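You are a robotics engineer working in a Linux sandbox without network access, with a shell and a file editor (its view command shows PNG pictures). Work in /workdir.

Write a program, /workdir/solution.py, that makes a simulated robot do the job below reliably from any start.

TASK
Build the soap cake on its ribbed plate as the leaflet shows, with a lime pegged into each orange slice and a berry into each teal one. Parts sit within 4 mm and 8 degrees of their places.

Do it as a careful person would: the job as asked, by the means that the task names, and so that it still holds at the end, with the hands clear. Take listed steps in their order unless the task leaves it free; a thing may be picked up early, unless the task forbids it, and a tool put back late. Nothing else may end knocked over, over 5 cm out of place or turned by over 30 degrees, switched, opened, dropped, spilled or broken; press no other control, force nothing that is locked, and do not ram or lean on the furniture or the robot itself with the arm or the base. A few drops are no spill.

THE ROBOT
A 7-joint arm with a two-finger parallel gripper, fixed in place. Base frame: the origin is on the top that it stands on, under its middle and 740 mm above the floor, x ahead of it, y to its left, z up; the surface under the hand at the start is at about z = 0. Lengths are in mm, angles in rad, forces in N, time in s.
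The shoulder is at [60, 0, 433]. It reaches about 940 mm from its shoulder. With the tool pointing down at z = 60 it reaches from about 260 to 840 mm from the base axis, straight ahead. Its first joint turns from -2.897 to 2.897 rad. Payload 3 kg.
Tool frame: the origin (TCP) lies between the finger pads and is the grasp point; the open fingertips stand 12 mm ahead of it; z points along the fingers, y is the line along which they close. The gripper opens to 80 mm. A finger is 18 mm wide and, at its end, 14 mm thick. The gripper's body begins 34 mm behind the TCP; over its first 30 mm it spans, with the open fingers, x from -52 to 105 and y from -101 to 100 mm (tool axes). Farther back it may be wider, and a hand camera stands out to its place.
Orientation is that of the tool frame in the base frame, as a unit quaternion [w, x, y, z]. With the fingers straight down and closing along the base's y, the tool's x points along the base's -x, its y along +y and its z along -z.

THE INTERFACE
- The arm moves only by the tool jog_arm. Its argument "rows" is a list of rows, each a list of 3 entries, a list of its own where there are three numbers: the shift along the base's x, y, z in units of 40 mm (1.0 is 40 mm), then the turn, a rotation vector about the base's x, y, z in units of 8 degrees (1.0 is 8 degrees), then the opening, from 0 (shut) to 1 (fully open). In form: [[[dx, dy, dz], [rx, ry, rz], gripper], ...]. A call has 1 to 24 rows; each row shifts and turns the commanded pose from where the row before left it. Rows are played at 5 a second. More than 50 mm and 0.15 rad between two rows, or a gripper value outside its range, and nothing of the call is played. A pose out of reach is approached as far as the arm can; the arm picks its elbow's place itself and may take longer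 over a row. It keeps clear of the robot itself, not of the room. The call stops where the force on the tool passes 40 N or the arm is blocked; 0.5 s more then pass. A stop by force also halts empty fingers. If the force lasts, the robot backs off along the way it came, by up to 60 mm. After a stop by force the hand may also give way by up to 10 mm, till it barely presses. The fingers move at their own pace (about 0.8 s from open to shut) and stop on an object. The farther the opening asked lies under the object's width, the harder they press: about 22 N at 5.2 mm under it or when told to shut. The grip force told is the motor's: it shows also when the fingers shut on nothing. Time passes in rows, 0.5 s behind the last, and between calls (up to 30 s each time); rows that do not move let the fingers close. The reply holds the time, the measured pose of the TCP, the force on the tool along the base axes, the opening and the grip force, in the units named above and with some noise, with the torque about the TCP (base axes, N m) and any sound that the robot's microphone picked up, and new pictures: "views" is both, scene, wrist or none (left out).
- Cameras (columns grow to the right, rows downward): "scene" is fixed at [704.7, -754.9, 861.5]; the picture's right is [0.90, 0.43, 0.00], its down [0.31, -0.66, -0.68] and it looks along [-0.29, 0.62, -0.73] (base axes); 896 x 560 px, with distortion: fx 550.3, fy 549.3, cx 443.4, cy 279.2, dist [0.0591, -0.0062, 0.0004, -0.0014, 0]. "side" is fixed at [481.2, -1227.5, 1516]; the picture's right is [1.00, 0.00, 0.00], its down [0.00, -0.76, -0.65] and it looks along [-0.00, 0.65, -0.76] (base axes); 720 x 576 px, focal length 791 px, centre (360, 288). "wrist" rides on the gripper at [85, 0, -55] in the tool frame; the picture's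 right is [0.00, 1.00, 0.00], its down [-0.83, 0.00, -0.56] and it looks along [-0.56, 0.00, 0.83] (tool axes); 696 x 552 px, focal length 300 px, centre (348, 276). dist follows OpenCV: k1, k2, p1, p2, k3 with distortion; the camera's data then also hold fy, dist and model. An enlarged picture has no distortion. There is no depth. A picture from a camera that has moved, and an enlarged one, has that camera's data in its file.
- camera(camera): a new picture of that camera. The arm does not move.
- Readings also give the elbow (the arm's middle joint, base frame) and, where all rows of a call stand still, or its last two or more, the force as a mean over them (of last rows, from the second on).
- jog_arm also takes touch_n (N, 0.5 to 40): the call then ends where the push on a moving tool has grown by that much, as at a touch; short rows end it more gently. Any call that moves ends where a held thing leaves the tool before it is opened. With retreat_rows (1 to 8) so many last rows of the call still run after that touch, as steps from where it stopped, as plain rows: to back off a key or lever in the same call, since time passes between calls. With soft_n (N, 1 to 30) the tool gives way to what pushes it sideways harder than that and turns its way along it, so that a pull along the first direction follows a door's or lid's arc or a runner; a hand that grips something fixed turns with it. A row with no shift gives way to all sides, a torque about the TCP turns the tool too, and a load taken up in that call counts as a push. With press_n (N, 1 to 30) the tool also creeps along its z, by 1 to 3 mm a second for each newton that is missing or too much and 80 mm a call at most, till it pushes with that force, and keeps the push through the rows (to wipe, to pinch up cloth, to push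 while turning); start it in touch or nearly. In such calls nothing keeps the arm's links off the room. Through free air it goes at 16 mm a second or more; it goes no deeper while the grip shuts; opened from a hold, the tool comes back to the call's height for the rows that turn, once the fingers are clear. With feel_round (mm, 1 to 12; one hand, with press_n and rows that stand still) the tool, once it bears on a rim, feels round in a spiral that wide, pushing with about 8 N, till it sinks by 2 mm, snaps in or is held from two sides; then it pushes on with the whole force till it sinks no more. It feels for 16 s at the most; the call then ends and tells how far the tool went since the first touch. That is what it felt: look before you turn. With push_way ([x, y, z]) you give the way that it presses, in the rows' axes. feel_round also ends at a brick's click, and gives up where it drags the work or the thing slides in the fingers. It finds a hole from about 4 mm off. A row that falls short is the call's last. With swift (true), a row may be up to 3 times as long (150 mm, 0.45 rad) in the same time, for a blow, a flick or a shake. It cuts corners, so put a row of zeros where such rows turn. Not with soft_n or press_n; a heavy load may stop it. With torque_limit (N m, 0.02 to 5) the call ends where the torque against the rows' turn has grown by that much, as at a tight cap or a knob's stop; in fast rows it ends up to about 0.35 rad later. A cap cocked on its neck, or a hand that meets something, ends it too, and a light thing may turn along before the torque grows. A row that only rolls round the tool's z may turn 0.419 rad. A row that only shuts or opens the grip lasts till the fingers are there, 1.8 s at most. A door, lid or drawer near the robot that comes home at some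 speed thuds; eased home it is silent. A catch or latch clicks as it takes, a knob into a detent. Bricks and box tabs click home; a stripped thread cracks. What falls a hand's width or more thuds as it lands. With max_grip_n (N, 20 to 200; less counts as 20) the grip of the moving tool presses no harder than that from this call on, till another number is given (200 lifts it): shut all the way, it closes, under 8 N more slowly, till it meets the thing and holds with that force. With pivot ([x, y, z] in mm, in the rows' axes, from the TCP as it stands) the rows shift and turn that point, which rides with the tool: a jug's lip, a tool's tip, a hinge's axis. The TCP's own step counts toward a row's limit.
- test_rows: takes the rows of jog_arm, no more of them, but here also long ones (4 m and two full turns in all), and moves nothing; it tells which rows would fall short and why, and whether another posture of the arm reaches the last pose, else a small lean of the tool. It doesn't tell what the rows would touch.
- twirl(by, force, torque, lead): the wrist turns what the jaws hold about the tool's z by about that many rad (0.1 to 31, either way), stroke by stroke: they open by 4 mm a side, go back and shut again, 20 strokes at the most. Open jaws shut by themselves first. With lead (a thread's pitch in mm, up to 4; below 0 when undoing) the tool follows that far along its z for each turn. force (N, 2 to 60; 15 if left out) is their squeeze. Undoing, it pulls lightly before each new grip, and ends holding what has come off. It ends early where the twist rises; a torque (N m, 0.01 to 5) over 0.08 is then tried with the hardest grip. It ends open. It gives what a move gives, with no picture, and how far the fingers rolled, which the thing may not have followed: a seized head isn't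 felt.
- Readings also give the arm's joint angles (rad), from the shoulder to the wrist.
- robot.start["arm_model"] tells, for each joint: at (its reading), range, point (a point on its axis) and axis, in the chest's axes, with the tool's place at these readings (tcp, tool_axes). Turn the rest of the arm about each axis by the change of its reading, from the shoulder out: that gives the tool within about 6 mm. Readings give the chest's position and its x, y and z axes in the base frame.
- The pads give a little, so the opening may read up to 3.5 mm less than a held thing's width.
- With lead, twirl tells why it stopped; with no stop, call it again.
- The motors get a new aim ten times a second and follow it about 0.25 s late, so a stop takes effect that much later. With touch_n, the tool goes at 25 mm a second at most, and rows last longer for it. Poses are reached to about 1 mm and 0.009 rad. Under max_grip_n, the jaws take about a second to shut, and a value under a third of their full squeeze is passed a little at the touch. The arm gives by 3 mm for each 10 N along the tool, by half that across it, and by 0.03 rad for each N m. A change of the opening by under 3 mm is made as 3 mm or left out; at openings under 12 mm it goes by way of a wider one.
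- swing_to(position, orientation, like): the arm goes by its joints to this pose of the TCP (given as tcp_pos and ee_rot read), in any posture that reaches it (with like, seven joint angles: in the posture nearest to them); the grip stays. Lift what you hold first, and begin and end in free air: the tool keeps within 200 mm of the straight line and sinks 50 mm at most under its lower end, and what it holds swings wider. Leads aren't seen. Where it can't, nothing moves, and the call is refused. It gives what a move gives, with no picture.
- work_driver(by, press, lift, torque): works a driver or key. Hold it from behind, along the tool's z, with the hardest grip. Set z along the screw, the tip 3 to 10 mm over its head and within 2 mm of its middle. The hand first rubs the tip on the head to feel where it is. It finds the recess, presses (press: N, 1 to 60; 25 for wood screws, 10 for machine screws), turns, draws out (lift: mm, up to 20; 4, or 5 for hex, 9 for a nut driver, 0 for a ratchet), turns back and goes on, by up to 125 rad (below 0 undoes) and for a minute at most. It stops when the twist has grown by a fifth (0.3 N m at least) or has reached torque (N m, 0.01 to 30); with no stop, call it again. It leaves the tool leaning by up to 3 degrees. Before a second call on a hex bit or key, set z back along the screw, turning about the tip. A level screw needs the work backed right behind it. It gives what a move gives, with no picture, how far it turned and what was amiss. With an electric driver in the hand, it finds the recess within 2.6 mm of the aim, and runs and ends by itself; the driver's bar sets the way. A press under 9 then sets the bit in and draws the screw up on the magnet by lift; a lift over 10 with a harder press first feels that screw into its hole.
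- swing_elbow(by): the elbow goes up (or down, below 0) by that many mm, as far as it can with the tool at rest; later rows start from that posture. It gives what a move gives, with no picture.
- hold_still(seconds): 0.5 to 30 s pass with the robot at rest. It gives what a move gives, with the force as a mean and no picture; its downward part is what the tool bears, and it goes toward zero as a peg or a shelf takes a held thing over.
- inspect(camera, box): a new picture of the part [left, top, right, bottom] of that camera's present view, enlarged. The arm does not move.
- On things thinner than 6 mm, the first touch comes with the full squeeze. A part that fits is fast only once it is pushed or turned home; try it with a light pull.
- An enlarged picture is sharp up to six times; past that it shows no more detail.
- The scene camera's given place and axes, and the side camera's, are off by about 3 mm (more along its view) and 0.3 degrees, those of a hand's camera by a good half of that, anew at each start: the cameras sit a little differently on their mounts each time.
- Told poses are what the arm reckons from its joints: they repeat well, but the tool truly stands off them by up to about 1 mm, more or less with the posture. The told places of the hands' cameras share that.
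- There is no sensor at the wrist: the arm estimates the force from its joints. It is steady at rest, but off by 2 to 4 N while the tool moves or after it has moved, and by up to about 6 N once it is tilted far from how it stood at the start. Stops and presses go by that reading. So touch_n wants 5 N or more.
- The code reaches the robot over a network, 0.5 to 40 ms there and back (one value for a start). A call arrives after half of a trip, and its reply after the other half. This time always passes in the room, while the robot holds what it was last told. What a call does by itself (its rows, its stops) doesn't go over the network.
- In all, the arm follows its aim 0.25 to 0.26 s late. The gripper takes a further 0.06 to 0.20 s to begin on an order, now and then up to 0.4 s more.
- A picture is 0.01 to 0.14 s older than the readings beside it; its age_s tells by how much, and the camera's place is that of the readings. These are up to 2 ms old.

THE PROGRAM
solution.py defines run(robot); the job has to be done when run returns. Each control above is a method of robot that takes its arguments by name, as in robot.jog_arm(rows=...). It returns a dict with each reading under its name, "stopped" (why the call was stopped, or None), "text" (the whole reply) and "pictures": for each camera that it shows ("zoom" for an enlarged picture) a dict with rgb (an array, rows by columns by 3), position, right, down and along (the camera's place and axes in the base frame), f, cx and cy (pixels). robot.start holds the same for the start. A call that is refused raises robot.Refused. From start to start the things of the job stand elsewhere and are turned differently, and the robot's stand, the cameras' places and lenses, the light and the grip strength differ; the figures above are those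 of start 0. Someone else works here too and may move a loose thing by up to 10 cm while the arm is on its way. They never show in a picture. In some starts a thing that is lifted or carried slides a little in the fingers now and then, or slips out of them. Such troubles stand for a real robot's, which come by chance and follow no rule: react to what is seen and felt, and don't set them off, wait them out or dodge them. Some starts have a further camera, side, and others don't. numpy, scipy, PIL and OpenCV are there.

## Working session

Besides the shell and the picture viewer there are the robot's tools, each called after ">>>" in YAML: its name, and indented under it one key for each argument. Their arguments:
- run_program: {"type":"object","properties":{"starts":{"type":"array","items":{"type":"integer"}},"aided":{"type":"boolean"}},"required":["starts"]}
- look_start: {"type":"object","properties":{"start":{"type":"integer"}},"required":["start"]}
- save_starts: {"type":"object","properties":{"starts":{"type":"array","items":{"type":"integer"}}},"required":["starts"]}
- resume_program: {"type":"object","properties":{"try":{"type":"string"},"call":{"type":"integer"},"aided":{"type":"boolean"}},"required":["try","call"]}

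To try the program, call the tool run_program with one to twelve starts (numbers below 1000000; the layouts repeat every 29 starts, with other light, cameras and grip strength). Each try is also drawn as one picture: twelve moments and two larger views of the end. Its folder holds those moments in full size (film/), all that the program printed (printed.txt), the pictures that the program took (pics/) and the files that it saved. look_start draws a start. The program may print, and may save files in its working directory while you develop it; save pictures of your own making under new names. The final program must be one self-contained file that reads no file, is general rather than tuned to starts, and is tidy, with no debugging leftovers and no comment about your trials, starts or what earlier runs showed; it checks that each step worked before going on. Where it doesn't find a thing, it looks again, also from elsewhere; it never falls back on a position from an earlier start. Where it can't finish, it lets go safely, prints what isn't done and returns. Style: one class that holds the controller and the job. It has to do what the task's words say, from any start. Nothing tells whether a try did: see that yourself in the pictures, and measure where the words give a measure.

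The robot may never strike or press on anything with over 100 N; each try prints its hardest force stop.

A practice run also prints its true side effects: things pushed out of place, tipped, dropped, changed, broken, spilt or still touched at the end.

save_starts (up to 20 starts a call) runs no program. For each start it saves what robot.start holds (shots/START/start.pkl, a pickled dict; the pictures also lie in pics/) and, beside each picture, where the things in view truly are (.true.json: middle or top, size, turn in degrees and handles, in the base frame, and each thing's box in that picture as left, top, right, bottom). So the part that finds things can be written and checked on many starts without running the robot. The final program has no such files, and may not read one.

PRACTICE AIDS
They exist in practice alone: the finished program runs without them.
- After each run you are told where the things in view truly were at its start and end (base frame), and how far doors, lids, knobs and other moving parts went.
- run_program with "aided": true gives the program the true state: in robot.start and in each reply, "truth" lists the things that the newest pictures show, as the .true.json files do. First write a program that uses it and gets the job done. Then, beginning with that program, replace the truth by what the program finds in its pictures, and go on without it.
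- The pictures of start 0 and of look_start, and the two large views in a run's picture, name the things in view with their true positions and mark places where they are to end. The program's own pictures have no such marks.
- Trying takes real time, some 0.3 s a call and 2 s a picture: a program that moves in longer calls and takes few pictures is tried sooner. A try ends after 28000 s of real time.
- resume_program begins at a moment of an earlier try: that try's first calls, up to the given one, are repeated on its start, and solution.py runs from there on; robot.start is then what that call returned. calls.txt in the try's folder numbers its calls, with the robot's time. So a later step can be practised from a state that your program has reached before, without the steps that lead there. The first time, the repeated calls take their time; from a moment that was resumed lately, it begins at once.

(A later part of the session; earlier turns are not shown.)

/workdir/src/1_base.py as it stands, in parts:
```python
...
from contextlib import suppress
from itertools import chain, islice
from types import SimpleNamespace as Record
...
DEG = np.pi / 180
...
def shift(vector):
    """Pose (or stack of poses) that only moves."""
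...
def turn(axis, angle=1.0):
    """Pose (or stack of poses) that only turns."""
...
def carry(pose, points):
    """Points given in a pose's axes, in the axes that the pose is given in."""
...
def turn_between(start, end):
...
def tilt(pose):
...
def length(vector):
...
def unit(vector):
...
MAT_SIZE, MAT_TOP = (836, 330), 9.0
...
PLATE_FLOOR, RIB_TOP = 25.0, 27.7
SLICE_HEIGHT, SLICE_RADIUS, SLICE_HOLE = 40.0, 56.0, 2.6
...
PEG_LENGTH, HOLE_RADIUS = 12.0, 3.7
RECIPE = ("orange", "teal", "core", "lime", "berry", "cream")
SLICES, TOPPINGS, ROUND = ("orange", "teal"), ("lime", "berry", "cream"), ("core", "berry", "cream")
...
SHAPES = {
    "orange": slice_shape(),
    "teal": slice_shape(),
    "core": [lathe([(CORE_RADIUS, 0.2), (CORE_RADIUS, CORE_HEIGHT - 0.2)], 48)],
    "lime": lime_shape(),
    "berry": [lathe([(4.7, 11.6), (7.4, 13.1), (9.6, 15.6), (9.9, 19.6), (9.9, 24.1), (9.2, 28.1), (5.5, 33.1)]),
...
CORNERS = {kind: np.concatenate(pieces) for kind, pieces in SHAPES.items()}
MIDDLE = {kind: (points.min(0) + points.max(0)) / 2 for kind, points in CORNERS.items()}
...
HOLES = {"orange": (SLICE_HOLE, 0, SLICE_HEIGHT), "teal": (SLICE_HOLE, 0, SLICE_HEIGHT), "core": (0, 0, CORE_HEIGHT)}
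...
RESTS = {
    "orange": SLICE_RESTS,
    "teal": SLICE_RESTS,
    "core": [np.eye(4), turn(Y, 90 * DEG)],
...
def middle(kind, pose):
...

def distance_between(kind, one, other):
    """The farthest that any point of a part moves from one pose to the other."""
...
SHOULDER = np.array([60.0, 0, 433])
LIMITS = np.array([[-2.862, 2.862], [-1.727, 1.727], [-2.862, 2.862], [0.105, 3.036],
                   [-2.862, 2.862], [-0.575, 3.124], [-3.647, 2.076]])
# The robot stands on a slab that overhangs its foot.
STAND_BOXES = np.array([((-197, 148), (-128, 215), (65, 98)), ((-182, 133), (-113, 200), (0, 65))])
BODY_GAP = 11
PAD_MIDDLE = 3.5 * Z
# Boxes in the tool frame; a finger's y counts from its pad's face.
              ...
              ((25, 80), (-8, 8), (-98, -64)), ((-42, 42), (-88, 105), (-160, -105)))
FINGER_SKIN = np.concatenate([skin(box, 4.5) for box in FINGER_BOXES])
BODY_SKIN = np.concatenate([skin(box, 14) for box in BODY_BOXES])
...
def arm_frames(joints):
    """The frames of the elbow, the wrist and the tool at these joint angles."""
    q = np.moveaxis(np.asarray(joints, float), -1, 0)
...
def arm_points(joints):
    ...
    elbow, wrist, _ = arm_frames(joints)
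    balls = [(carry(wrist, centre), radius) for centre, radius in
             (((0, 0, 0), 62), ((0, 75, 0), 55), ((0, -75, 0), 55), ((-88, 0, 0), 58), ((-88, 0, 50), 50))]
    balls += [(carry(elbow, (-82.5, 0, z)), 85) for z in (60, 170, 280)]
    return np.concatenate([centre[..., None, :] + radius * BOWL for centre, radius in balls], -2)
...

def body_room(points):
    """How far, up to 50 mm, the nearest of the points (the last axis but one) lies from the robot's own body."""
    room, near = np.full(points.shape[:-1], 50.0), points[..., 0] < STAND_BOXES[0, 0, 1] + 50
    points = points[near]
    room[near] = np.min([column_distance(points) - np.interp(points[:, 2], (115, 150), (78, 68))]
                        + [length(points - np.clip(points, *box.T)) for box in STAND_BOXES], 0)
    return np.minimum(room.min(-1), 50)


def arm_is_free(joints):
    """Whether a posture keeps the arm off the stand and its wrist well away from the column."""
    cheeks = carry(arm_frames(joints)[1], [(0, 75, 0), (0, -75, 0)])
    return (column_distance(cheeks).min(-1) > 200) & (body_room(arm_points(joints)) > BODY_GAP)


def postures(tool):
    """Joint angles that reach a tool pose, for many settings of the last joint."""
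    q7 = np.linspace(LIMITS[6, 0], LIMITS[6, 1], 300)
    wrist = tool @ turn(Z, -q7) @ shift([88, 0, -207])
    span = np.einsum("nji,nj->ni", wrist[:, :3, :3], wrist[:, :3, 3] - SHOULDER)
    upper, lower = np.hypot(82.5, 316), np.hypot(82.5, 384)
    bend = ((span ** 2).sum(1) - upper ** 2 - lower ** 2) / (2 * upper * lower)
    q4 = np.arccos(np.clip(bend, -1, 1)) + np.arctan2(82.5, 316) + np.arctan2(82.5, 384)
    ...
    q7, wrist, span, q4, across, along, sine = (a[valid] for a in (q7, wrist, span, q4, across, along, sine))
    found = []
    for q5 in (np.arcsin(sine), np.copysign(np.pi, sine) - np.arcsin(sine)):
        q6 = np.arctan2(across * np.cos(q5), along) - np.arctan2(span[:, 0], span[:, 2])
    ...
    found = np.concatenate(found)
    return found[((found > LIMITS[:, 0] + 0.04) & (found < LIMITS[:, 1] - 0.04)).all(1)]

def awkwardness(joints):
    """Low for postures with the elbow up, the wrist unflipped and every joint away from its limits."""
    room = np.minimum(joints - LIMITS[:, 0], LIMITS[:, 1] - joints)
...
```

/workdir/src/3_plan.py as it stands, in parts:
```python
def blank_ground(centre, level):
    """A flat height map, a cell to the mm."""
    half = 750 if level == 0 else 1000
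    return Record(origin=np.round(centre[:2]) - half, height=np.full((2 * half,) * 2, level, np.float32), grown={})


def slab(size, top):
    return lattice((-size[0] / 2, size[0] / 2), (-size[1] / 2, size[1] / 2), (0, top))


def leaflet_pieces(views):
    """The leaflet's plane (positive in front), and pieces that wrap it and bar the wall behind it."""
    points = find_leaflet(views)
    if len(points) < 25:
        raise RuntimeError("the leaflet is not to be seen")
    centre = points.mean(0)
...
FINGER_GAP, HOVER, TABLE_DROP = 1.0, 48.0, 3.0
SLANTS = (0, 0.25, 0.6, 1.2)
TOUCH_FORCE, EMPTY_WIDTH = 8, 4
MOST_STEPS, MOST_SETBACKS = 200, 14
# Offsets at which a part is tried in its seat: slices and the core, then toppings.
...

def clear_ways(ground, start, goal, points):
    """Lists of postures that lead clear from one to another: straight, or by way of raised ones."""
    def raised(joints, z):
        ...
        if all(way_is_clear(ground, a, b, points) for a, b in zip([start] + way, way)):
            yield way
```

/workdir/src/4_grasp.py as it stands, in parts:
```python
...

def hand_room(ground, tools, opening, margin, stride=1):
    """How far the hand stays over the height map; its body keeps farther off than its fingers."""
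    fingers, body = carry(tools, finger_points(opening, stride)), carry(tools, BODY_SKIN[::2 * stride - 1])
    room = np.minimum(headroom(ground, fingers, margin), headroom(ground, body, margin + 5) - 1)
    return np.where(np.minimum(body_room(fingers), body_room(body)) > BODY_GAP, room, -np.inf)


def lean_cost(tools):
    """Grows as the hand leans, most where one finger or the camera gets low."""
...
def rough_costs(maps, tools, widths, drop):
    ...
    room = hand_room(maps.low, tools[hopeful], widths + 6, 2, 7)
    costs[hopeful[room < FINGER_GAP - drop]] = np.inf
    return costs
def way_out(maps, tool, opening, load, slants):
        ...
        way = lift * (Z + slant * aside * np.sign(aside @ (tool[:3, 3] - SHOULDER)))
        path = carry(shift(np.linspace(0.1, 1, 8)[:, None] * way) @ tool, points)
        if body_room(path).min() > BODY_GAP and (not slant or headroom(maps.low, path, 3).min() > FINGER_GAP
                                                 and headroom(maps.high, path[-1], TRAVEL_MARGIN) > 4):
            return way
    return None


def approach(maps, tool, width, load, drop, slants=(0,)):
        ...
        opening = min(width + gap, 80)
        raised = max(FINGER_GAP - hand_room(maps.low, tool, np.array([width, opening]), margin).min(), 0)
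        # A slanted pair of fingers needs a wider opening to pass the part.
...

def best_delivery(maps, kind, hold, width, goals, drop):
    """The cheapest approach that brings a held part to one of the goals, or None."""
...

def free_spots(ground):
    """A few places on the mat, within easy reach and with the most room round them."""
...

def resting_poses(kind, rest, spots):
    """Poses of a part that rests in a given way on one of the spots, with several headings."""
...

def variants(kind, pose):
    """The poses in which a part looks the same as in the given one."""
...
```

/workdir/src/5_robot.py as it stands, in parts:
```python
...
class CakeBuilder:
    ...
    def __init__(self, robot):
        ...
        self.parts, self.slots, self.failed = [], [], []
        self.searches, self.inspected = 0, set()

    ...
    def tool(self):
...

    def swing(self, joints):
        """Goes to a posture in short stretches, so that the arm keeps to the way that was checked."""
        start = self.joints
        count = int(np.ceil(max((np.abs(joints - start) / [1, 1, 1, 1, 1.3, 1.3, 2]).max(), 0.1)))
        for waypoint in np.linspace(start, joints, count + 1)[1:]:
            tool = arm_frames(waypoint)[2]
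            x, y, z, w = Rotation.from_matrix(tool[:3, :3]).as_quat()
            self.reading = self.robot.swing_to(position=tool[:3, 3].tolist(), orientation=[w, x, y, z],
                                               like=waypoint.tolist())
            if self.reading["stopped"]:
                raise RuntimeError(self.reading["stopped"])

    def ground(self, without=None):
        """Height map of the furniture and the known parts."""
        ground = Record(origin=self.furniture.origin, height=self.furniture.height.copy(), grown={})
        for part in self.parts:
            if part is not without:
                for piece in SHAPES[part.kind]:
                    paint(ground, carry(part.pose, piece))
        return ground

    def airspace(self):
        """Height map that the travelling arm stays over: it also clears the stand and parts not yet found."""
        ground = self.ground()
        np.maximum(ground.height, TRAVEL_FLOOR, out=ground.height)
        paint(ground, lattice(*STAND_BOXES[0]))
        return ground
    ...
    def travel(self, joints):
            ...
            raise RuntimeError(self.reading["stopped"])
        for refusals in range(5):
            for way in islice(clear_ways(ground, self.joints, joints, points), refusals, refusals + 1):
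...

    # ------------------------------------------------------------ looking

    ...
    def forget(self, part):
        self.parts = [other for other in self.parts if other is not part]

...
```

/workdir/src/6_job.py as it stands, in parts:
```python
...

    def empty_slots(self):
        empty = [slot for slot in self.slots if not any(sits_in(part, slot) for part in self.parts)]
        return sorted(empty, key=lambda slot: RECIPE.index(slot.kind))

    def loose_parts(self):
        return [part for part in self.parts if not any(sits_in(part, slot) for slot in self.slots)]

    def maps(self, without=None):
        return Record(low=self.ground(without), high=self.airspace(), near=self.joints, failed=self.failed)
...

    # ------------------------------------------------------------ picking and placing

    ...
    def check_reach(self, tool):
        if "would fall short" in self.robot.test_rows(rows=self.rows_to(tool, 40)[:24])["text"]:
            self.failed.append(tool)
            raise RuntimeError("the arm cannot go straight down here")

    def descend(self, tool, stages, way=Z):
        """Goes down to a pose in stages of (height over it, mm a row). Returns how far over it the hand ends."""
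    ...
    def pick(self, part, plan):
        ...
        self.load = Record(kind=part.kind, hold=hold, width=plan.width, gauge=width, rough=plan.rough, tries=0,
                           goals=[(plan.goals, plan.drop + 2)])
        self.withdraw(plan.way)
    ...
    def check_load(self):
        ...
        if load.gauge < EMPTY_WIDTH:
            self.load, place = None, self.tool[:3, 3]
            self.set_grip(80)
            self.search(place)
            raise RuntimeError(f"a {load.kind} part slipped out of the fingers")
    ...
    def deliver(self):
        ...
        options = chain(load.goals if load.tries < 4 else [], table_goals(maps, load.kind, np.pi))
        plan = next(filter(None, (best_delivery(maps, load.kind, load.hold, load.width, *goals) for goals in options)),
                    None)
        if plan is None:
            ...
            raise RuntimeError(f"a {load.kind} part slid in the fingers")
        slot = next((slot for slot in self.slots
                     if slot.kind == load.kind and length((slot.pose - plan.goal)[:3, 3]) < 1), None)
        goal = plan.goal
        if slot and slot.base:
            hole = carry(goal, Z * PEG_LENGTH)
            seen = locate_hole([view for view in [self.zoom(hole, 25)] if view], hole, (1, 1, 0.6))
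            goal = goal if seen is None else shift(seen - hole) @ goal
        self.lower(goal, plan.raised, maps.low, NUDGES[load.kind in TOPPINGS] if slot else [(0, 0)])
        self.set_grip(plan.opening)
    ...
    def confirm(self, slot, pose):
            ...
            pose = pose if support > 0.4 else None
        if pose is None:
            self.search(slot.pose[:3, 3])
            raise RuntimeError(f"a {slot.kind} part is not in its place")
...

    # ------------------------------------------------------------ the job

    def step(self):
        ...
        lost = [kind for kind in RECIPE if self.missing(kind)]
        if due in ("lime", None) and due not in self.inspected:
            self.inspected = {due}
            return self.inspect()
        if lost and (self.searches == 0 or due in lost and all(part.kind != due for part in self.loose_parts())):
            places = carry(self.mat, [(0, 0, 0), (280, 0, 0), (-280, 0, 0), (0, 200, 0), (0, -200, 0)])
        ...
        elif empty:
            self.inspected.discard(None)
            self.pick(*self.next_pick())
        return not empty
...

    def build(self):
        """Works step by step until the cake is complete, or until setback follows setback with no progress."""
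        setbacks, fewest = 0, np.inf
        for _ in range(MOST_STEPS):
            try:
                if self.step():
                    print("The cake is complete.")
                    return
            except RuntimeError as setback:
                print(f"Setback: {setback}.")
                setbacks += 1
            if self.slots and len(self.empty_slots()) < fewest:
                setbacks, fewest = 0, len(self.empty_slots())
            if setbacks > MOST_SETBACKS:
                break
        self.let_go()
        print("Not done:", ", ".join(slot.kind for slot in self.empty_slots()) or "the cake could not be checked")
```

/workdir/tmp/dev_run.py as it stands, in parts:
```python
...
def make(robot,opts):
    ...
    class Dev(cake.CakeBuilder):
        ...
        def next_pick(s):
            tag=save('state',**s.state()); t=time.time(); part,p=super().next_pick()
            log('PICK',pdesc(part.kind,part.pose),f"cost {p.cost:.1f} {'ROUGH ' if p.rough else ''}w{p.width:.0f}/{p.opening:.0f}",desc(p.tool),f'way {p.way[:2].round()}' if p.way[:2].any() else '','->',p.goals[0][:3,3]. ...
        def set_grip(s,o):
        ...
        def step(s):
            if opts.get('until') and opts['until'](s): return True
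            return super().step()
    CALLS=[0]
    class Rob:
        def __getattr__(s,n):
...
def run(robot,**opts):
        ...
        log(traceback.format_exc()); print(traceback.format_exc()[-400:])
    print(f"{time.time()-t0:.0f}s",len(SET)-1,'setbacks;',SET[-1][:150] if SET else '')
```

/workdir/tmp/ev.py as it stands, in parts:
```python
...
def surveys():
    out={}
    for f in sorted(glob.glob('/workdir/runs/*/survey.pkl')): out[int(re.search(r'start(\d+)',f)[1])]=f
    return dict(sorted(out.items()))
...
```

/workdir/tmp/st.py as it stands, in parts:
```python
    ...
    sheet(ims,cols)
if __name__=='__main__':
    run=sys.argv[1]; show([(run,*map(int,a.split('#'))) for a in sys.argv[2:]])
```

```bash
cd /workdir; cat tmp/ed.py; cp -r src src_015; cat > tmp/e1.py <<'E'
from ed import *
B,P,G,R,J='1_base.py','3_plan.py','4_grasp.py','5_robot.py','6_job.py'
sub(B,'''LIMITS = np.array([[-2.862, 2.862], [-1.727, 1.727], [-2.862, 2.862], [0.105, 3.036],
                   [-2.862, 2.862], [-0.575, 3.124], [-3.647, 2.076]])''','''# The joints' ranges, cut down so that the arm neither leans far back nor flips its wrist.
LIMITS = np.array([[-2.862, 2.862], [-0.95, 1.727], [-2.862, 2.862], [0.105, 3.036],
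                   [-1.65, 1.65], [-0.575, 3.124], [-3.647, 2.076]])''')
sub(B,'BODY_GAP = 11\n','COLUMN_RADIUS, BODY_GAP, FINGER_BODY_GAP = 95, 5, 11\n')
between(B,'def body_room','def postures','''def body_room(points):
    """How far, up to 40 mm, the nearest of the points (the last axis but one) lies from the robot's own body."""
    room, near = np.full(points.shape[:-1], 40.0), points[..., 0] < SHOULDER[0] + COLUMN_RADIUS + 40
    points = points[near]
    room[near] = np.min([np.where(points[:, 2] > STAND_BOXES[0, 2, 1], column_distance(points) - COLUMN_RADIUS, 40)]
                        + [length(points - np.clip(points, *box.T)) for box in STAND_BOXES], 0)
    return np.minimum(room.min(-1), 40)


def hand_body_room(tools, opening, stride=1):
    """How much farther the hand stays from the robot's own body than it has to."""
    return np.minimum(body_room(carry(tools, finger_points(opening, stride))) - FINGER_BODY_GAP,
                      body_room(carry(tools, BODY_SKIN[::2 * stride - 1])) - BODY_GAP)


def arm_is_free(joints):
    """Whether a posture keeps the arm off the stand and its wrist well away from the column."""
    wrist = carry(arm_frames(joints)[1], [centre for centre, _ in WRIST_BALLS])
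    return (column_distance(wrist).min(-1) > 200) & (body_room(arm_points(joints)) > BODY_GAP)


''')
sub(B,'''    balls = [(carry(wrist, centre), radius) for centre, radius in
             (((0, 0, 0), 62), ((0, 75, 0), 55), ((0, -75, 0), 55), ((-88, 0, 0), 58), ((-88, 0, 50), 50))]
''','''    balls = [(carry(wrist, centre), radius) for centre, radius in WRIST_BALLS]
''')
sub(B,'FINGER_SKIN = ','WRIST_BALLS = (((0, 0, 0), 62), ((0, 75, 0), 55), ((0, -75, 0), 55), ((-88, 0, 0), 58), ((-88, 0, 50), 50))\nFINGER_SKIN = ')
between(B,'    found = []\n    for q5 in','    return found[','''    q5 = np.arcsin(sine)
    q6 = np.arctan2(across * np.cos(q5), along) - np.arctan2(span[:, 0], span[:, 2])
    q6 = (q6 + 1.8) % (2 * np.pi) - 1.8
    top = wrist @ turn(Y, -q6) @ turn(Z, -q5) @ turn(Y, -q4)
    found = np.concatenate([np.c_[np.arctan2(side * top[:, 1, 2], side * top[:, 0, 2]), side * tilt(top),
                                  np.arctan2(side * top[:, 2, 1], -side * top[:, 2, 0]), q4, q5, q6, q7]
                            for side in (1, -1)])
''')
sub(B,'the elbow up, the wrist unflipped and','the elbow up, the wrist straight and')

between(G,'def hand_room','def lean_cost','''def hand_room(ground, tools, opening, margin, stride=1):
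    """How far the hand could sink before it came too near to the height map or to the robot's own body."""
    fingers, body = carry(tools, finger_points(opening, stride)), carry(tools, BODY_SKIN[::2 * stride - 1])
    room = np.minimum(headroom(ground, fingers, margin), headroom(ground, body, margin + 5) - 1) - FINGER_GAP
    return np.minimum(room, hand_body_room(tools, opening, stride))


''')
sub(G,'costs[hopeful[room < FINGER_GAP - drop]] = np.inf','costs[hopeful[room < -drop]] = np.inf')
sub(G,'''        path = carry(shift(np.linspace(0.1, 1, 8)[:, None] * way) @ tool, points)
        if body_room(path).min() > BODY_GAP and (not slant or headroom(maps.low, path, 3).min() > FINGER_GAP
                                                 and headroom(maps.high, path[-1], TRAVEL_MARGIN) > 4):
            return way
''','''        tools = shift(np.linspace(0.01, 1, 12)[:, None] * way) @ tool
        path = carry(tools[1:], points)
        if hand_body_room(tools, opening).min() < 0 or body_room(path).min() < BODY_GAP:
            continue
        if not slant or (headroom(maps.low, path, 3).min() > FINGER_GAP
                         and headroom(maps.high, path[-1], TRAVEL_MARGIN) > 4):
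            return way
''')
sub(G,'raised = max(FINGER_GAP - hand_room(','raised = max(-hand_room(')
between(G,'def best_delivery','def free_spots','''def tippings(goals):
    """The angles by which a part may be off its goal about the pinch line when it is let go, and their costs."""
    shares = np.linspace(-1, 1, 7) if goals.give else np.zeros(1)
    return shares * goals.give, 2 * shares ** 2


def best_delivery(maps, kind, hold, width, goals):
    """The cheapest approach that brings a held part to one of the goals, or None."""
    angles, extras = tippings(goals)
    poses = goals.poses @ turn(hold[1, :3], angles)[:, None]
    lowest = (poses[..., 2, :3] @ CORNERS[kind].T).min(-1)
    poses = (shift((lowest[len(angles) // 2] - lowest)[..., None] * Z) @ poses).reshape(-1, 4, 4)
    tools, load, best = poses @ np.linalg.inv(hold), carry(hold, CORNERS[kind]), None
    costs = rough_costs(maps, tools, width, goals.drop) + np.repeat(extras, len(goals.poses))
    for index in np.argsort(costs)[:min(24, np.isfinite(costs).sum())]:
        if best and costs[index] > best.cost - 0.1:
            break
        option = approach(maps, tools[index], width, load, goals.drop)
        if option and (best is None or option.cost + costs[index] < best.cost):
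            best = option
            best.cost, best.goal = option.cost + costs[index], poses[index]
    return best


def best_pick(maps, kind, pose, goals, rough=False):
    """The cheapest approach to a part with a grasp that can also bring it to one of the goals, or None."""
    if not len(goals.poses):
        return None
    holds, widths, costs = grasp_table(kind, rough_grasps(kind, pose)) if rough else GRASPS[kind]
    tools, (angles, extras) = pose @ np.linalg.inv(holds), tippings(goals)
    later = (lean_cost(goals.poses[0] @ np.linalg.inv(holds) @ turn(Y, angles)[:, None]) + extras[:, None]).min(0)
    usable = np.isfinite(later + lean_cost(tools))
    holds, widths, tools, later = holds[usable], widths[usable], tools[usable], later[usable]
    costs = costs[usable] + rough_costs(maps, tools, widths, 0)
    best, patience = None, 400
    for index in np.argsort(costs + later)[:np.isfinite(costs).sum()]:
        patience -= 1 if best is None else 10
        if patience < 0 or best and costs[index] + later[index] > best.cost - 0.3:
            break
        pick = approach(maps, tools[index], widths[index], carry(holds[index], CORNERS[kind]), 0, SLANTS)
        delivery = pick and best_delivery(maps, kind, holds[index], widths[index], goals)
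        if delivery and (best is None or costs[index] + pick.cost + delivery.cost < best.cost):
            best = Record(**{**vars(pick), "cost": costs[index] + pick.cost + delivery.cost},
                          hold=holds[index], width=widths[index], goals=goals, delivery=delivery, rough=rough)
    return best


''')
between(G,'def resting_poses','def variants','''def resting_goals(kind, rest, spots, give=0.0):
    """Goals for a part that is to rest in a given way on one of the spots, with several headings."""
    lying = rest @ shift(-MIDDLE[kind])
    lying = shift(-Z * carry(lying, CORNERS[kind])[:, 2].min()) @ lying
    poses = (shift(spots)[:, None] @ turn(Z, steps(8)) @ lying).reshape(-1, 4, 4)
    return Record(poses=poses, drop=TABLE_DROP, give=give)


def table_goals(maps, kind, most_tilt):
    """Goals for laying a part on the mat, the most upright first; a lying one may be let go at a lean."""
    spots = free_spots(maps.low)
    for rest in RESTS[kind]:
        for roll in steps(10 if kind in ROUND and tilt(rest) > 0 else 2 if kind == "lime" else 1):
            if tilt(rest) < most_tilt:
                yield resting_goals(kind, rest @ turn(Z, roll), spots, TABLE_GIVE * (abs(rest[0, 2]) > 0.5))


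''')
sub(P,'SLANTS = (','# By how much a part may lean when it is let go: lying on the mat, and with its peg in a hole.\nTABLE_GIVE, PEG_GIVE = 21 * DEG, 15 * DEG\nSLANTS = (')
sub(P,'MOST_STEPS, MOST_SETBACKS = 200, 14','MOST_IDLE_STEPS = 30')

between(R,'    def swing','    def airspace','''    def swing(self, joints):
        """Goes to a posture in short stretches, so that the arm keeps to the way that was checked."""
        count = int(np.ceil(max((np.abs(joints - self.joints) / [1, 1, 1, 1, 1.3, 1.3, 2]).max(), 0.1)))
        for stretch in np.linspace(self.joints, joints, 4 * count + 1)[1:].reshape(count, 4, 7):
            tools = arm_frames(stretch)[2]
            x, y, z, w = Rotation.from_matrix(tools[-1, :3, :3]).as_quat()
            try:
                self.reading = self.robot.swing_to(position=tools[-1, :3, 3].tolist(), orientation=[w, x, y, z],
                                                   like=stretch[-1].tolist())
            except self.robot.Refused:
                all(self.glide(tool) for tool in tools)
            if self.reading["stopped"]:
                raise RuntimeError(self.reading["stopped"])
            if length((self.tool - tools[-1])[:3, 3]) > 10 or length(turn_between(self.tool, tools[-1])) > 0.1:
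                raise RuntimeError("the arm falls short of its way")

    def ground(self, without=()):
        """Height map of the furniture and the known parts."""
        ground = Record(origin=self.furniture.origin, height=self.furniture.height.copy(), grown={})
        for part in self.parts:
            if all(part is not other for other in without):
                for piece in SHAPES[part.kind]:
                    paint(ground, carry(part.pose, piece))
        return ground

''')
between(R,'        for refusals in range(5)','    # ------------------------------------------------------------ looking','''        way = clear_way(ground, self.joints, joints, points)
        if way is None:
            raise RuntimeError("no clear way for the arm")
        for waypoint in way:
            self.swing(waypoint)

''')
sub(P,'''def clear_ways(ground, start, goal, points):
    """Lists of postures that lead clear from one to another: straight, or by way of raised ones."""''','''def clear_way(ground, start, goal, points):
    """A list of postures that leads clear from one to another, straight or by way of raised ones; or None."""''')
sub(P,'''            yield way

''','''            return way
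    return None

''')
sub(B,'from itertools import chain, islice','from itertools import chain')

between(J,'    def maps','    # ------------------------------------------------------------ picking and placing','''    def maps(self, without=()):
        return Record(low=self.ground(without), high=self.airspace(), near=self.joints, failed=self.failed)

    def cake_goals(self, maps, kind, pose):
        """Goals on the cake for a part that is due, the best kind first."""
        empty = self.empty_slots()
        slots = [slot for slot in empty if slot.kind == kind == empty[0].kind and is_vacant(maps.low, slot)]
        if not slots:
            return
        poses = np.concatenate([variants(kind, slot.pose) for slot in slots])
        yield Record(poses=poses, drop=5 if kind in TOPPINGS else 0, give=0)
        # A lime that can only be held by its tips goes in crosswise and is turned with a second grasp.
        if kind == "lime" and min(length((pose - slot.pose)[:3, 3]) for slot in slots) > 10:
            poses = np.concatenate([slot.pose @ turn(Z, steps(24)) for slot in slots])
        yield Record(poses=poses, drop=8, give=PEG_GIVE if kind in TOPPINGS else 0)

    def plan_onto_cake(self, part, maps):
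        picks = (best_pick(maps, part.kind, part.pose, goals) for goals in self.cake_goals(maps, part.kind, part.pose))
        return next(filter(None, picks), None)

    def plan_regrasp(self, part, maps):
        """A pick that lays a part on the mat so that the next grasp can finish it, or at least more upright."""
        kind, spots = part.kind, free_spots(maps.low)
        for rest in RESTS[kind]:
            goals = resting_goals(kind, rest, spots)
            if tilt(rest) < tilt(part.pose) + 15 * DEG and best_pick(maps, kind, part.pose, goals):
                sequels = [self.plan_onto_cake(Record(kind=kind, pose=pose), maps) for pose in goals.poses[:16]]
                costs = np.array([sequel.cost if sequel else np.inf for sequel in sequels])
                goals.poses = goals.poses[:16][costs < costs.min() + 1.5]
                pick = best_pick(maps, kind, part.pose, goals)
                if pick:
                    return pick
        lower = table_goals(maps, kind, tilt(part.pose) - 20 * DEG)
        return next(filter(None, (best_pick(maps, kind, part.pose, goals) for goals in lower)), None)

    def plan_set_aside(self, part, maps):
        """A pick that moves a part, lying as it does, to a free spot."""
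        spots = free_spots(maps.low)
        spots = spots[length(spots - part.pose[:3, 3]) > 60]
        goals = resting_goals(part.kind, shift(-part.pose[:3, 3]) @ part.pose, spots)
        return next(filter(None, (best_pick(maps, part.kind, part.pose, goals, rough) for rough in (False, True))), None)

    def in_the_way(self, part):
        """The loose or later parts that keep the hand from a part, or that part from its place."""
        loose = self.loose_parts()
        others = [other for other in self.parts if other is not part
                  and (any(other is one for one in loose) or RECIPE.index(other.kind) > RECIPE.index(part.kind))]
        maps = self.maps(others + [part])
        pick = self.plan_onto_cake(part, maps) or self.plan_set_aside(part, maps)
        if not pick:
            return []
        needed = blank_ground(part.pose[:3, 3], -1000)
        points = np.r_[carry(pick.tool, hand_points(pick.opening, [])),
                       carry(pick.delivery.tool, hand_points(pick.delivery.opening, carry(pick.hold, CORNERS[part.kind])))]
        return others

    def next_pick(self):
        """The part to take next and how: straight onto the cake, else for a regrasp, else out of another's way."""
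        kind = self.empty_slots()[0].kind
        # Awkward parts go first, while there is a choice of places.
        due = sorted((part for part in self.loose_parts() if part.kind == kind),
                     key=lambda part: (part.pose[2, 3] < 45, -round(tilt(part.pose), 1), -length(part.pose[:2, 3])))
        blockers = chain.from_iterable(map(self.in_the_way, due))
        for plan, parts in ((self.plan_onto_cake, due), (self.plan_regrasp, due), (self.plan_set_aside, blockers),
                            (self.plan_set_aside, due)):
            for part in parts:
                pick = plan(part, self.maps([part]))
                if pick:
                    return part, pick
        self.failed = []
        raise RuntimeError(f"no grasp for any {kind} part")

''')
sub(J,'goals=[(plan.goals, plan.drop + 2)])','goals=[Record(**{**vars(plan.goals), "drop": plan.goals.drop + 2})])')
sub(J,'''(best_delivery(maps, load.kind, load.hold, load.width, *goals) for goals in options)),
                    None)''','''(best_delivery(maps, load.kind, load.hold, load.width, goals) for goals in options)),
                    None)''')
E
cd tmp; python3 e1.py; sed -n 395,424p ../src/2_vision.py
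```

```text
def sub(f,a,b,n=1):
    p='/workdir/src/'+f; s=open(p).read()
    assert s.count(a)>=1,(f,a[:60]); assert n==0 or s.count(a)==n,(f,s.count(a),a[:60])
    open(p,'w').write(s.replace(a,b))
def between(f,a,z,b):
    """replace from the start of a up to (not including) z"""
    p='/workdir/src/'+f; s=open(p).read(); i=s.index(a); j=s.index(z,i+1) if z else len(s)
    open(p,'w').write(s[:i]+b+s[j:])
def paint(ground, corners):
    """Raises a height map to the top of a convex piece."""
    low = np.maximum(np.floor(corners.min(0)[:2] - ground.origin).astype(int), 0)
    high = np.minimum(np.ceil(corners.max(0)[:2] - ground.origin).astype(int) + 1, ground.height.shape)
    if (high <= low).any():
        return
    x, y = np.ogrid[low[0]:high[0], low[1]:high[1]]
    x, y = x + ground.origin[0], y + ground.origin[1]
    top, bottom = np.full(high - low, corners[:, 2].max()), np.full(high - low, -1e3)
    for a, b, c, d in np.unique(ConvexHull(corners).equations.round(4), axis=0):
        level = -(a * x + b * y + d) / (c if abs(c) > 1e-3 else 1e-3)
        top, bottom = (top, np.maximum(bottom, level)) if c < -1e-3 else (np.minimum(top, level), bottom)
    window = ground.height[low[0]:high[0], low[1]:high[1]]
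    window[:] = np.where(top >= bottom - 0.5, np.maximum(window, top), window)


def widened(ground, margin):
    """The height map with everything on it grown sideways by a margin."""
    if margin not in ground.grown:
        disc = cv2.getStructuringElement(cv2.MORPH_ELLIPSE, (2 * margin + 1,) * 2)
        ground.grown[margin] = cv2.dilate(ground.height, disc)
    return ground.grown[margin]


def headroom(ground, points, margin):
    """How far the lowest of the points (the last axis but one) lies over the widened height map."""
    cells = np.clip(np.rint(points[..., :2] - ground.origin).astype(int), 0, len(ground.height) - 1)
    return (points[..., 2] - widened(ground, margin)[cells[..., 0], cells[..., 1]]).min(-1)
```

```bash
cd /workdir; cat > tmp/e2.py <<'E'
from ed import *
B,V,P,G,R,J='1_base.py','2_vision.py','3_plan.py','4_grasp.py','5_robot.py','6_job.py'
between(P,'def blank_ground','def slab','''def blank_ground(centre, level):
    """A flat height map, a cell to the mm."""
    return Record(origin=np.round(centre[:2]) - 750, height=np.full((1500, 1500), level, np.float32), grown={})


def with_parts(ground, parts):
    """A copy of a height map with these parts on it."""
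    ground = Record(origin=ground.origin, height=ground.height.copy(), grown={})
    for part in parts:
        for piece in SHAPES[part.kind]:
            paint(ground, carry(part.pose, piece))
    return ground


''')
sub(B,'def distance_between','''def besides(things, others):
    return [thing for thing in things if all(thing is not other for other in others)]


def distance_between''')
between(R,'        ground = Record(origin=self.furniture','    def airspace','''        return with_parts(self.furniture, besides(self.parts, without))

''')
sub(R,'self.parts = [other for other in self.parts if other is not part]','self.parts = besides(self.parts, [part])')
sub(R,'self.searches, self.inspected = 0, set()','self.searches, self.unsure = 0, False')
between(J,'        loose = self.loose_parts()\n        others','    def next_pick','''        settled = [other for other in besides(self.parts, self.loose_parts())
                   if RECIPE.index(other.kind) <= RECIPE.index(part.kind)]
        maps = self.maps(besides(self.parts, settled))
        pick = self.plan_onto_cake(part, maps) or self.plan_set_aside(part, maps)
        if not pick:
            return []
        load, void = carry(pick.hold, CORNERS[part.kind]), blank_ground(part.pose[:3, 3], -1000)
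        points = np.r_[carry(pick.tool, hand_points(pick.opening, [])),
                       carry(pick.delivery.tool, hand_points(pick.delivery.opening, np.r_[load, (load + load.mean(0)) / 2]))]
        return [other for other in besides(self.parts, settled + [part])
                if headroom(with_parts(void, [other]), points, 4) < FINGER_GAP]

''')
sub(J,'''        self.failed = []
        raise RuntimeError(f"no grasp''','''        self.failed, self.parts = [], besides(self.parts, due)
        self.study([Record(kind=kind, place=middle(kind, part.pose), views=[]) for part in due])
        raise RuntimeError(f"no grasp''')
sub(J,'''    def empty_slots(self):
        empty = [slot for slot in self.slots if not any(sits_in(part, slot) for part in self.parts)]
        return sorted(empty, key=lambda slot: RECIPE.index(slot.kind))
''','''    def part_in(self, slot):
        return next((part for part in self.parts if sits_in(part, slot)), None)

    def empty_slots(self):
        return sorted((slot for slot in self.slots if not self.part_in(slot)), key=lambda slot: RECIPE.index(slot.kind))
''')
sub(J,'return [part for part in self.parts if not any(sits_in(part, slot) for slot in self.slots)]','return besides(self.parts, [self.part_in(slot) for slot in self.slots])')
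sub(J,'''            self.load, place = None, self.tool[:3, 3]
''','''            self.load, place = None, self.tool[:3, 3]
            self.unsure |= length((self.tool - self.plate)[:2, 3]) < 180
''')
between(J,'        slot = next((slot for slot in self.slots\n','        self.lower(goal','''        goal = plan.goal
        slot = next((slot for slot in self.slots if slot.kind == load.kind and length((slot.pose - goal)[:3, 3]) < 9), None)
        if slot and slot.base:
            self.measure_hole(slot, [view for view in [self.zoom(carry(slot.pose, Z * PEG_LENGTH), 25)] if view], 0.3)
            goal[:3, 3] = slot.pose[:3, 3]
''')
sub(J,'''        self.failed.append(tool)
        self.withdraw(Z * HOVER)
        raise''','''        self.failed.append(tool)
        self.unsure = True
        self.withdraw(Z * HOVER)
        raise''')
between(J,'        if pose is None:\n            self.search(slot.pose','    # ------------------------------------------------------------ the job','''        self.unsure |= pose is None or slot.kind == "core" or len(self.empty_slots()) == 1
        if pose is None:
            self.search(slot.pose[:3, 3])
            raise RuntimeError(f"a {slot.kind} part is not in its place")
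        self.parts.append(Record(kind=slot.kind, pose=pose))

    def measure_hole(self, slot, views, height_doubt):
        """Moves a topping's place, and the part under it, to the hole that the views show. False if they show none."""
        base = self.part_in(slot.base)
        hole = carry(base.pose, HOLES[base.kind])
        seen = locate_hole(views, hole, (3, 3, height_doubt))
        if seen is not None:
            base.pose, slot.pose[:3, 3] = shift(seen - hole) @ base.pose, seen - Z * PEG_LENGTH
        return seen is not None

    def inspect(self):
        """Looks the cake over from three sides, measuring the open holes and the toppings."""
        centre, count = carry(self.plate, Z * (PLATE_FLOOR + SLICE_HEIGHT)), len(self.parts)
        views = [view for view in (self.zoom(centre, 95) for _ in self.tour(centre, 3, 220, (58, 72), 1.0)) if view]
        if len(views) < 2:
            raise RuntimeError("the cake cannot be looked over")
        self.unsure = False
        for slot in self.slots:
            part = self.part_in(slot)
            if slot.base and part:
                part.pose, support = fit(views, part.kind, part.pose, trust([3, 3, 3, 4, 4, 10]), 4.0)
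                if support < 0.35:
                    self.forget(part)
            elif slot.base and self.part_in(slot.base) and not self.measure_hole(slot, views, 1):
                self.forget(self.part_in(slot.base))
        if len(self.parts) < count:
            self.search(centre)

''')
between(J,'        if due in ("lime", None)','        if lost and','''        if self.unsure:
            return self.inspect()
''')
sub(J,'''            self.inspected.discard(None)
''','')
between(J,'    def build','        self.let_go()\n        print','''    def build(self):
        """Works step by step until the cake is complete, or until many steps have brought it no further."""
        idle, fewest = 0, np.inf
        while idle < MOST_IDLE_STEPS:
            try:
                if self.step():
                    print("The cake is complete.")
                    return
            except (RuntimeError, ValueError, self.robot.Refused) as setback:
                print(f"Setback: {setback}.")
            idle += 1
            if self.slots and len(self.empty_slots()) < fewest:
                idle, fewest = 0, len(self.empty_slots())
''')
E
cd tmp; python3 e2.py; sh build.sh
python3 - <<'E'
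import re
p='/workdir/tmp/dev_run.py'; s=open(p).read()
s=s.replace("p.goals[0][:3,3].round(),f'{time","p.delivery.goal[:3,3].round(),f't{np.degrees(cake.tilt(p.delivery.goal)):.0f} l{180-np.degrees(cake.tilt(p.delivery.tool)):.0f} {time")
s=s.replace("            if opts.get('until') and opts['until'](s): return True\n","            if opts.get('until') and opts['until'](s) or time.time()-T0>opts.get('limit',2700) and not s.load:\n                if s.slots: log('CUT',save('state',**s.state()),len(s.empty_slots()))\n                SET.append('CUT'); return True\n")
s=s.replace("    CALLS=[0]\n","    CALLS=[0]; T0=time.time()\n")
s=s.replace("SET[-1][:150] if SET else '')","'CUT' if 'CUT' in SET else SET[-1][:150] if SET else '')")
open(p,'w').write(s)
E
cat > /workdir/tmp/sim.py <<'E'
"""offline plan simulation from the first saved state of a layout (tmp/states/N.pkl -> path)"""
from st import *
import os,time,re
def first_state(s):
    fs=[f for f in glob.glob('/workdir/runs/*/dbg/*_state.pkl') if int(re.search(r'start(\d+)',f)[1])==s]
    best=None
    for run in sorted({f.split('/')[3][:3] for f in fs})[::-1]:
        n=min(int(os.path.basename(f)[:3]) for f in fs if f.split('/')[3][:3]==run); b=state(run,s,n)
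        if best is None or len(b.parts)>len(best.parts): best=b
    return best
def desc(T): return f"lean {180-np.degrees(tilt(T)):.0f} cam {np.degrees(np.arcsin(np.clip(T[2,0],-1,1))):.0f} sl {np.degrees(np.arcsin(T[2,1])):.0f}"
def simulate(s,b,thr=5):
    T0=time.time(); n=0; idle=0; b.study=lambda spots:None; b.failed=[]; rng=np.random.default_rng(s)
    while b.empty_slots() and idle<7:
        n+=1; t0=time.time(); k=b.empty_slots()[0].kind; due=[p for p in b.loose_parts() if p.kind==k]
        if not due:
            sl=b.empty_slots()[0]; print('   missing',sl.kind); b.parts.append(Record(kind=sl.kind,pose=sl.pose)); continue
        try: part,pick=b.next_pick()
        except RuntimeError as e:
            print('   FAIL',e,[(middle(k,p.pose).round(),int(np.degrees(tilt(p.pose)))) for p in due],f'{time.time()-t0:.0f}s'); continue
        b.forget(part); d=pick.delivery; new=Record(kind=part.kind,pose=d.goal)
        oncake=length((d.goal-b.plate)[:2,3])<70
        if tilt(d.goal)>.01:
            r=min(RESTS[part.kind],key=lambda r:abs(tilt(r)-tilt(d.goal))); up=d.goal[2,:3]; cands=(r@turn(Z,steps(72 if part.kind in ROUND else 2)))[:,2,:3]; want=cands[(cands@up).argmax()]
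            ax=np.cross(want,up); new.pose=d.goal@turn(unit(ax),np.arcsin(length(ax)))
            if not oncake: new.pose[2,3]+=MAT_TOP-carry(new.pose,CORNERS[part.kind])[:,2].min()
        cake=any(sits_in(new,sl) for sl in b.slots); idle=0 if cake else idle+1
        if not oncake: new.pose=turned_in_place(part.kind,new.pose,Z*rng.normal()*.1)
        if pick.cost>thr or not cake or time.time()-t0>10:
            print(f"   {part.kind} {middle(part.kind,part.pose).round()} t{np.degrees(tilt(part.pose)):.0f} c{pick.cost:.1f} {"ROUGH " if pick.rough else ""}w{pick.width:.0f}/{pick.opening:.0f} [{desc(pick.tool)}] -> {'cake' if oncake else d.goal[:2,3].round()} t{np.degrees(tilt(d.goal)):.0f} [{desc(d.tool)}] up {d.raised:.1f} {time.time()-t0:.0f}s".replace('. ',' ').replace('.]',']').replace(' sl 0','').replace(' sl -0',''))
        b.parts.append(new); b.reading['joint angles']=d.hover
    print(s,'moves',n,'left',len(b.empty_slots()),round(time.time()-T0),'s',flush=True)
if __name__=='__main__':
    for s in map(int,sys.argv[1:]): simulate(s,first_state(s))
E
cd /workdir; cat > solution.py <<'E'
import sys; sys.path.insert(0,'/workdir/tmp')
import dev_run
def run(robot):
    dev_run.run(robot,until=lambda s:bool(s.slots) and (s.searches>0 or len(s.parts)==18))
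E
cd tmp; (timeout 550 python3 sim.py 2 21 24 > s1.txt 2>&1 &  timeout 550 python3 sim.py 12 28 17 22 > s2.txt 2>&1; wait); cat s1.txt s2.txt
```

```text
   core [839 328  34] t15 c3.3 w54/80 [lean 38 cam 38 sl 5] -> [ 330 -314] t15 [lean 38 cam 38 sl 5] up 0.0 1s
   orange [884 211  28] t0 c6.7 w54/80 [lean 37 cam 37] -> cake t0 [lean 38 cam 38] up 0.0 0s
   teal [776 401  24] t16 c5.5 w53/79 [lean 24 cam 23 sl 6] -> cake t0 [lean 38 cam 37] up 0.0 1s
   lime [ 444 -152   16] t95 c2.8 w32/42 [lean 6 cam 3 sl 5] -> [559 297] t92 [lean 8 cam 7 sl 2] up 0.0 10s
   lime [570 286  16] t92 c5.8 w46/72 [lean 32 cam 32] -> cake t5 [lean 55 cam -55] up 7.8 1s
   lime [160 -79  25] t0 c7.2 ROUGH w36/62 [lean 52 cam 53] -> [ 325 -309] t0 [lean 52 cam 53] up 0.0 6s
   cream [ 250 -200   23] t125 c2.1 w32/58 [lean 42 cam 42] -> [559 297] t48 [lean 35 cam -34] up 0.0 13s
2 moves 23 left 0 51 s
   orange [840 332  25] t20 c6.0 w54/80 [lean 40 cam 36 sl 14] -> cake t0 [lean 53 cam 53] up 0.0 0s
   lime [ 505 -144   25] t0 c4.4 w46/54 [lean 30 cam 30] -> cake t0 [lean 30 cam 30] up 1.4 1s
   berry [501 -68  25] t0 c0.0 w20/46 [lean 0 cam -0] -> [569 285] t0 [lean 0 cam -0] up 0.0 3s
   lime [ 471 -131   15] t100 c0.3 ROUGH w44/70 [lean 8 cam 8] -> [656 166] t100 [lean 8 cam 8] up 0.0 9s
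   lime [669 175  16] t92 c6.0 w46/72 [lean 17 cam -17] -> cake t10 [lean 65 cam 65] up 6.1 1s
   lime [245  61   9] t85 c1.3 ROUGH w32/58 [lean 30 cam 30] -> [ 308 -310] t85 [lean 30 cam 30] up 0.0 8s
   lime [ 324 -310   16] t92 c6.0 w46/72 [lean 17 cam -17] -> cake t10 [lean 65 cam 65] up 6.1 1s
   FAIL no grasp for any lime part [(array([167., -37.,  17.]), 0)] 7s
   missing lime
   berry [404  -5  27] t179 c4.1 w20/34 [lean 22 cam -22] -> [557 297] t97 [lean 60 cam 61] up 0.2 2s
21 moves 26 left 0 45 s
   teal [806 362  25] t14 c4.3 w54/80 [lean 31 cam 31 sl 2] -> [570 286] t0 [lean 45 cam 45] up 0.0 7s
   berry [403 -26  26] t0 c0.4 w20/34 [lean 8 cam 8] -> [570 286] t0 [lean 8 cam 8] up 0.0 2s
   lime [438 -50  16] t93 c2.0 w32/46 [lean 4 cam 3 sl -3] -> [665 170] t92 [lean 8 cam 7 sl -2] up 0.0 9s
   lime [665 186  16] t92 c5.8 w46/72 [lean 32 cam 32] -> cake t5 [lean 55 cam -55] up 7.8 1s
   FAIL no grasp for any lime part [(array([179., -38.,  25.]), 0)] 7s
   missing lime
   berry [ 173 -158   19] t90 c3.1 w33/59 [lean 30 cam 30] -> [582 274] t90 [lean 30 cam 30] up 0.0 3s
12 moves 24 left 0 50 s
   core [847 351  38] t0 c4.4 w54/80 [lean 38 cam 38] -> [ 361 -203] t0 [lean 38 cam 38] up 0.0 1s
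   core [ 361 -203   38] t0 c0.0 w54/80 [lean 0 cam 0] -> [696 222] t0 [lean 0 cam 0] up 0.0 1s
   orange [871 257  28] t0 c6.3 ROUGH w59/80 [lean 45 cam 45] -> [ 361 -203] t0 [lean 45 cam 45] up 0.0 2s
   lime [541 -16  25] t0 c1.7 w46/60 [lean 0 cam 0] -> cake t0 [lean 0 cam 0] up 2.8 2s
   lime [195  86  16] t0 c2.6 ROUGH w45/53 [lean 37 cam 37] -> [606 392] t0 [lean 37 cam 37] up 0.0 6s
   berry [507  87  19] t90 c0.9 ROUGH w29/43 [lean 15 cam 15] -> [589 392] t90 [lean 15 cam 15] up 0.0 3s
   berry [606 392  19] t90 c6.7 w20/46 [lean 30 cam -30] -> cake t0 [lean 60 cam 60] up 1.8 0s
28 moves 24 left 0 31 s
```

```bash
cd /workdir/tmp; pgrep -af sim.py; tail -3 s1.txt | cut -c1-150; tail -3 s2.txt | cut -c1-150; cat ../solution.py; (timeout 200 python3 -u sim.py 17 > s1.txt 2>&1 &  timeout 200 python3 -u sim.py 24 > s2.txt 2>&1; wait); cat s1.txt s2.txt
```

```text
   missing lime
   berry [404  -5  27] t179 c4.1 w20/34 [lean 22 cam -22] -> [557 297] t97 [lean 60 cam 61] up 0.2 2s
21 moves 26 left 0 45 s
   berry [507  87  19] t90 c0.9 ROUGH w29/43 [lean 15 cam 15] -> [589 392] t90 [lean 15 cam 15] up 0.0 3s
   berry [606 392  19] t90 c6.7 w20/46 [lean 30 cam -30] -> cake t0 [lean 60 cam 60] up 1.8 0s
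28 moves 24 left 0 31 s
import sys; sys.path.insert(0,'/workdir/tmp')
import dev_run
def run(robot):
    dev_run.run(robot,until=lambda s:bool(s.slots) and (s.searches>0 or len(s.parts)==18))
   teal [ 85 537  20] t0 c0.0 w53/79 [lean 0 cam 0] -> [203 545] t0 [lean 0 cam 0] up 0.0 154s
   orange [205 355  28] t0 c0.0 w53/79 [lean 0 cam 0] -> [303 390] t0 [lean 0 cam 0] up 0.0 32s
   teal [174 437  29] t0 c0.0 w53/79 [lean 0 cam -0] -> [203 545] t0 [lean 0 cam -0] up 0.0 147s
```

```bash
cd /workdir/tmp; cat > a3.py <<'E'
from sim import *
for s in (17,24):
    b=first_state(s); b.failed=[]; print(s,b.plate[:2,3])
    b.parts=[Record(kind=x.kind,pose=x.pose) for x in b.slots if x.kind=='orange']
    for sl in b.slots[:8]:
        if length(sl.pose[:2,3]-[60,0])>260: continue
        m=b.maps([p for p in b.parts if sl.kind=='orange']); holds,widths,costs=GRASPS[sl.kind]
        tools=sl.pose@np.linalg.inv(holds); ok=np.isfinite(lean_cost(tools)); holds,widths,tools=holds[ok],widths[ok],tools[ok]
        c=rough_costs(m,tools,widths,8); print(' slot',sl.kind,sl.pose[:2,3],np.isfinite(c).sum(),'of',len(c))
        import collections; why=collections.Counter(); good=[]
        for i in np.flatnonzero(np.isfinite(c))[::3]:
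            load=carry(holds[i],CORNERS[sl.kind]); a=approach(m,tools[i],widths[i],load,8)
            if a: good.append((round(a.cost+c[i],1),desc(a.tool),round(a.raised,1),widths[i])); continue
            o=postures(tools[i])
            r='nopost' if not len(o) else 'arm' if best_posture(m.low,tools[i],m.near) is None else 'room' if hand_room(m.low,tools[i],np.array([widths[i],widths[i]+8]),2).min()<-8 else 'way' if way_out(m,tools[i],widths[i]+8,load,(0,)) is None else 'hover'
            why[r]+=1
        print('  ',dict(why),len(good),sorted(good)[:3])
E
timeout 500 python3 a3.py
```

```text
17 [268.21 190.24]
 slot orange [212.21 190.33] 4258 of 5548
   {'arm': 592, 'way': 153, 'nopost': 469, 'hover': 36, 'room': 2} 168 [(np.float64(0.3), 'lean 15 cam 15 sl 0', 0, np.float64(54.5)), (np.float64(0.3), 'lean 15 cam 15 sl 0', 0, np.float64(54.5)), (np.float64(0.3), 'lean 15 cam 15 sl 0', 0, np.float64(54.5))]
 slot teal [228.55 150.71] 923 of 5548
   {'nopost': 30, 'arm': 253, 'room': 22, 'hover': 2} 1 [(np.float64(3.6), 'lean 53 cam -53 sl 0', np.float64(6.5), np.float64(52.7))]
 slot orange [268.12 134.24] 4669 of 5548
   {'arm': 727, 'nopost': 457, 'hover': 47, 'way': 37, 'room': 1} 288 [(np.float64(0.3), 'lean 15 cam 15 sl 0', 0, np.float64(52.7)), (np.float64(0.3), 'lean 15 cam 15 sl 0', 0, np.float64(52.7)), (np.float64(0.3), 'lean 15 cam 15 sl 0', 0, np.float64(52.7))]
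24 [267.99 190.4 ]
 slot orange [211.99 190.43] 4248 of 5548
   {'arm': 593, 'way': 153, 'nopost': 468, 'hover': 24, 'room': 1} 177 [(np.float64(0.3), 'lean 15 cam 15 sl 0', 0, np.float64(54.5)), (np.float64(0.3), 'lean 15 cam 15 sl 0', 0, np.float64(54.5)), (np.float64(0.3), 'lean 15 cam 15 sl 0', 0, np.float64(54.5))]
 slot teal [228.37 150.82] 916 of 5548
   {'nopost': 27, 'arm': 253, 'room': 24, 'hover': 2} 0 []
 slot orange [267.96 134.4 ] 4669 of 5548
   {'arm': 730, 'nopost': 457, 'hover': 44, 'way': 36, 'room': 1} 289 [(np.float64(0.3), 'lean 15 cam 15 sl 0', 0, np.float64(52.7)), (np.float64(0.3), 'lean 15 cam 15 sl 0', 0, np.float64(52.7)), (np.float64(0.3), 'lean 15 cam 15 sl 0', 0, np.float64(52.7))]
```

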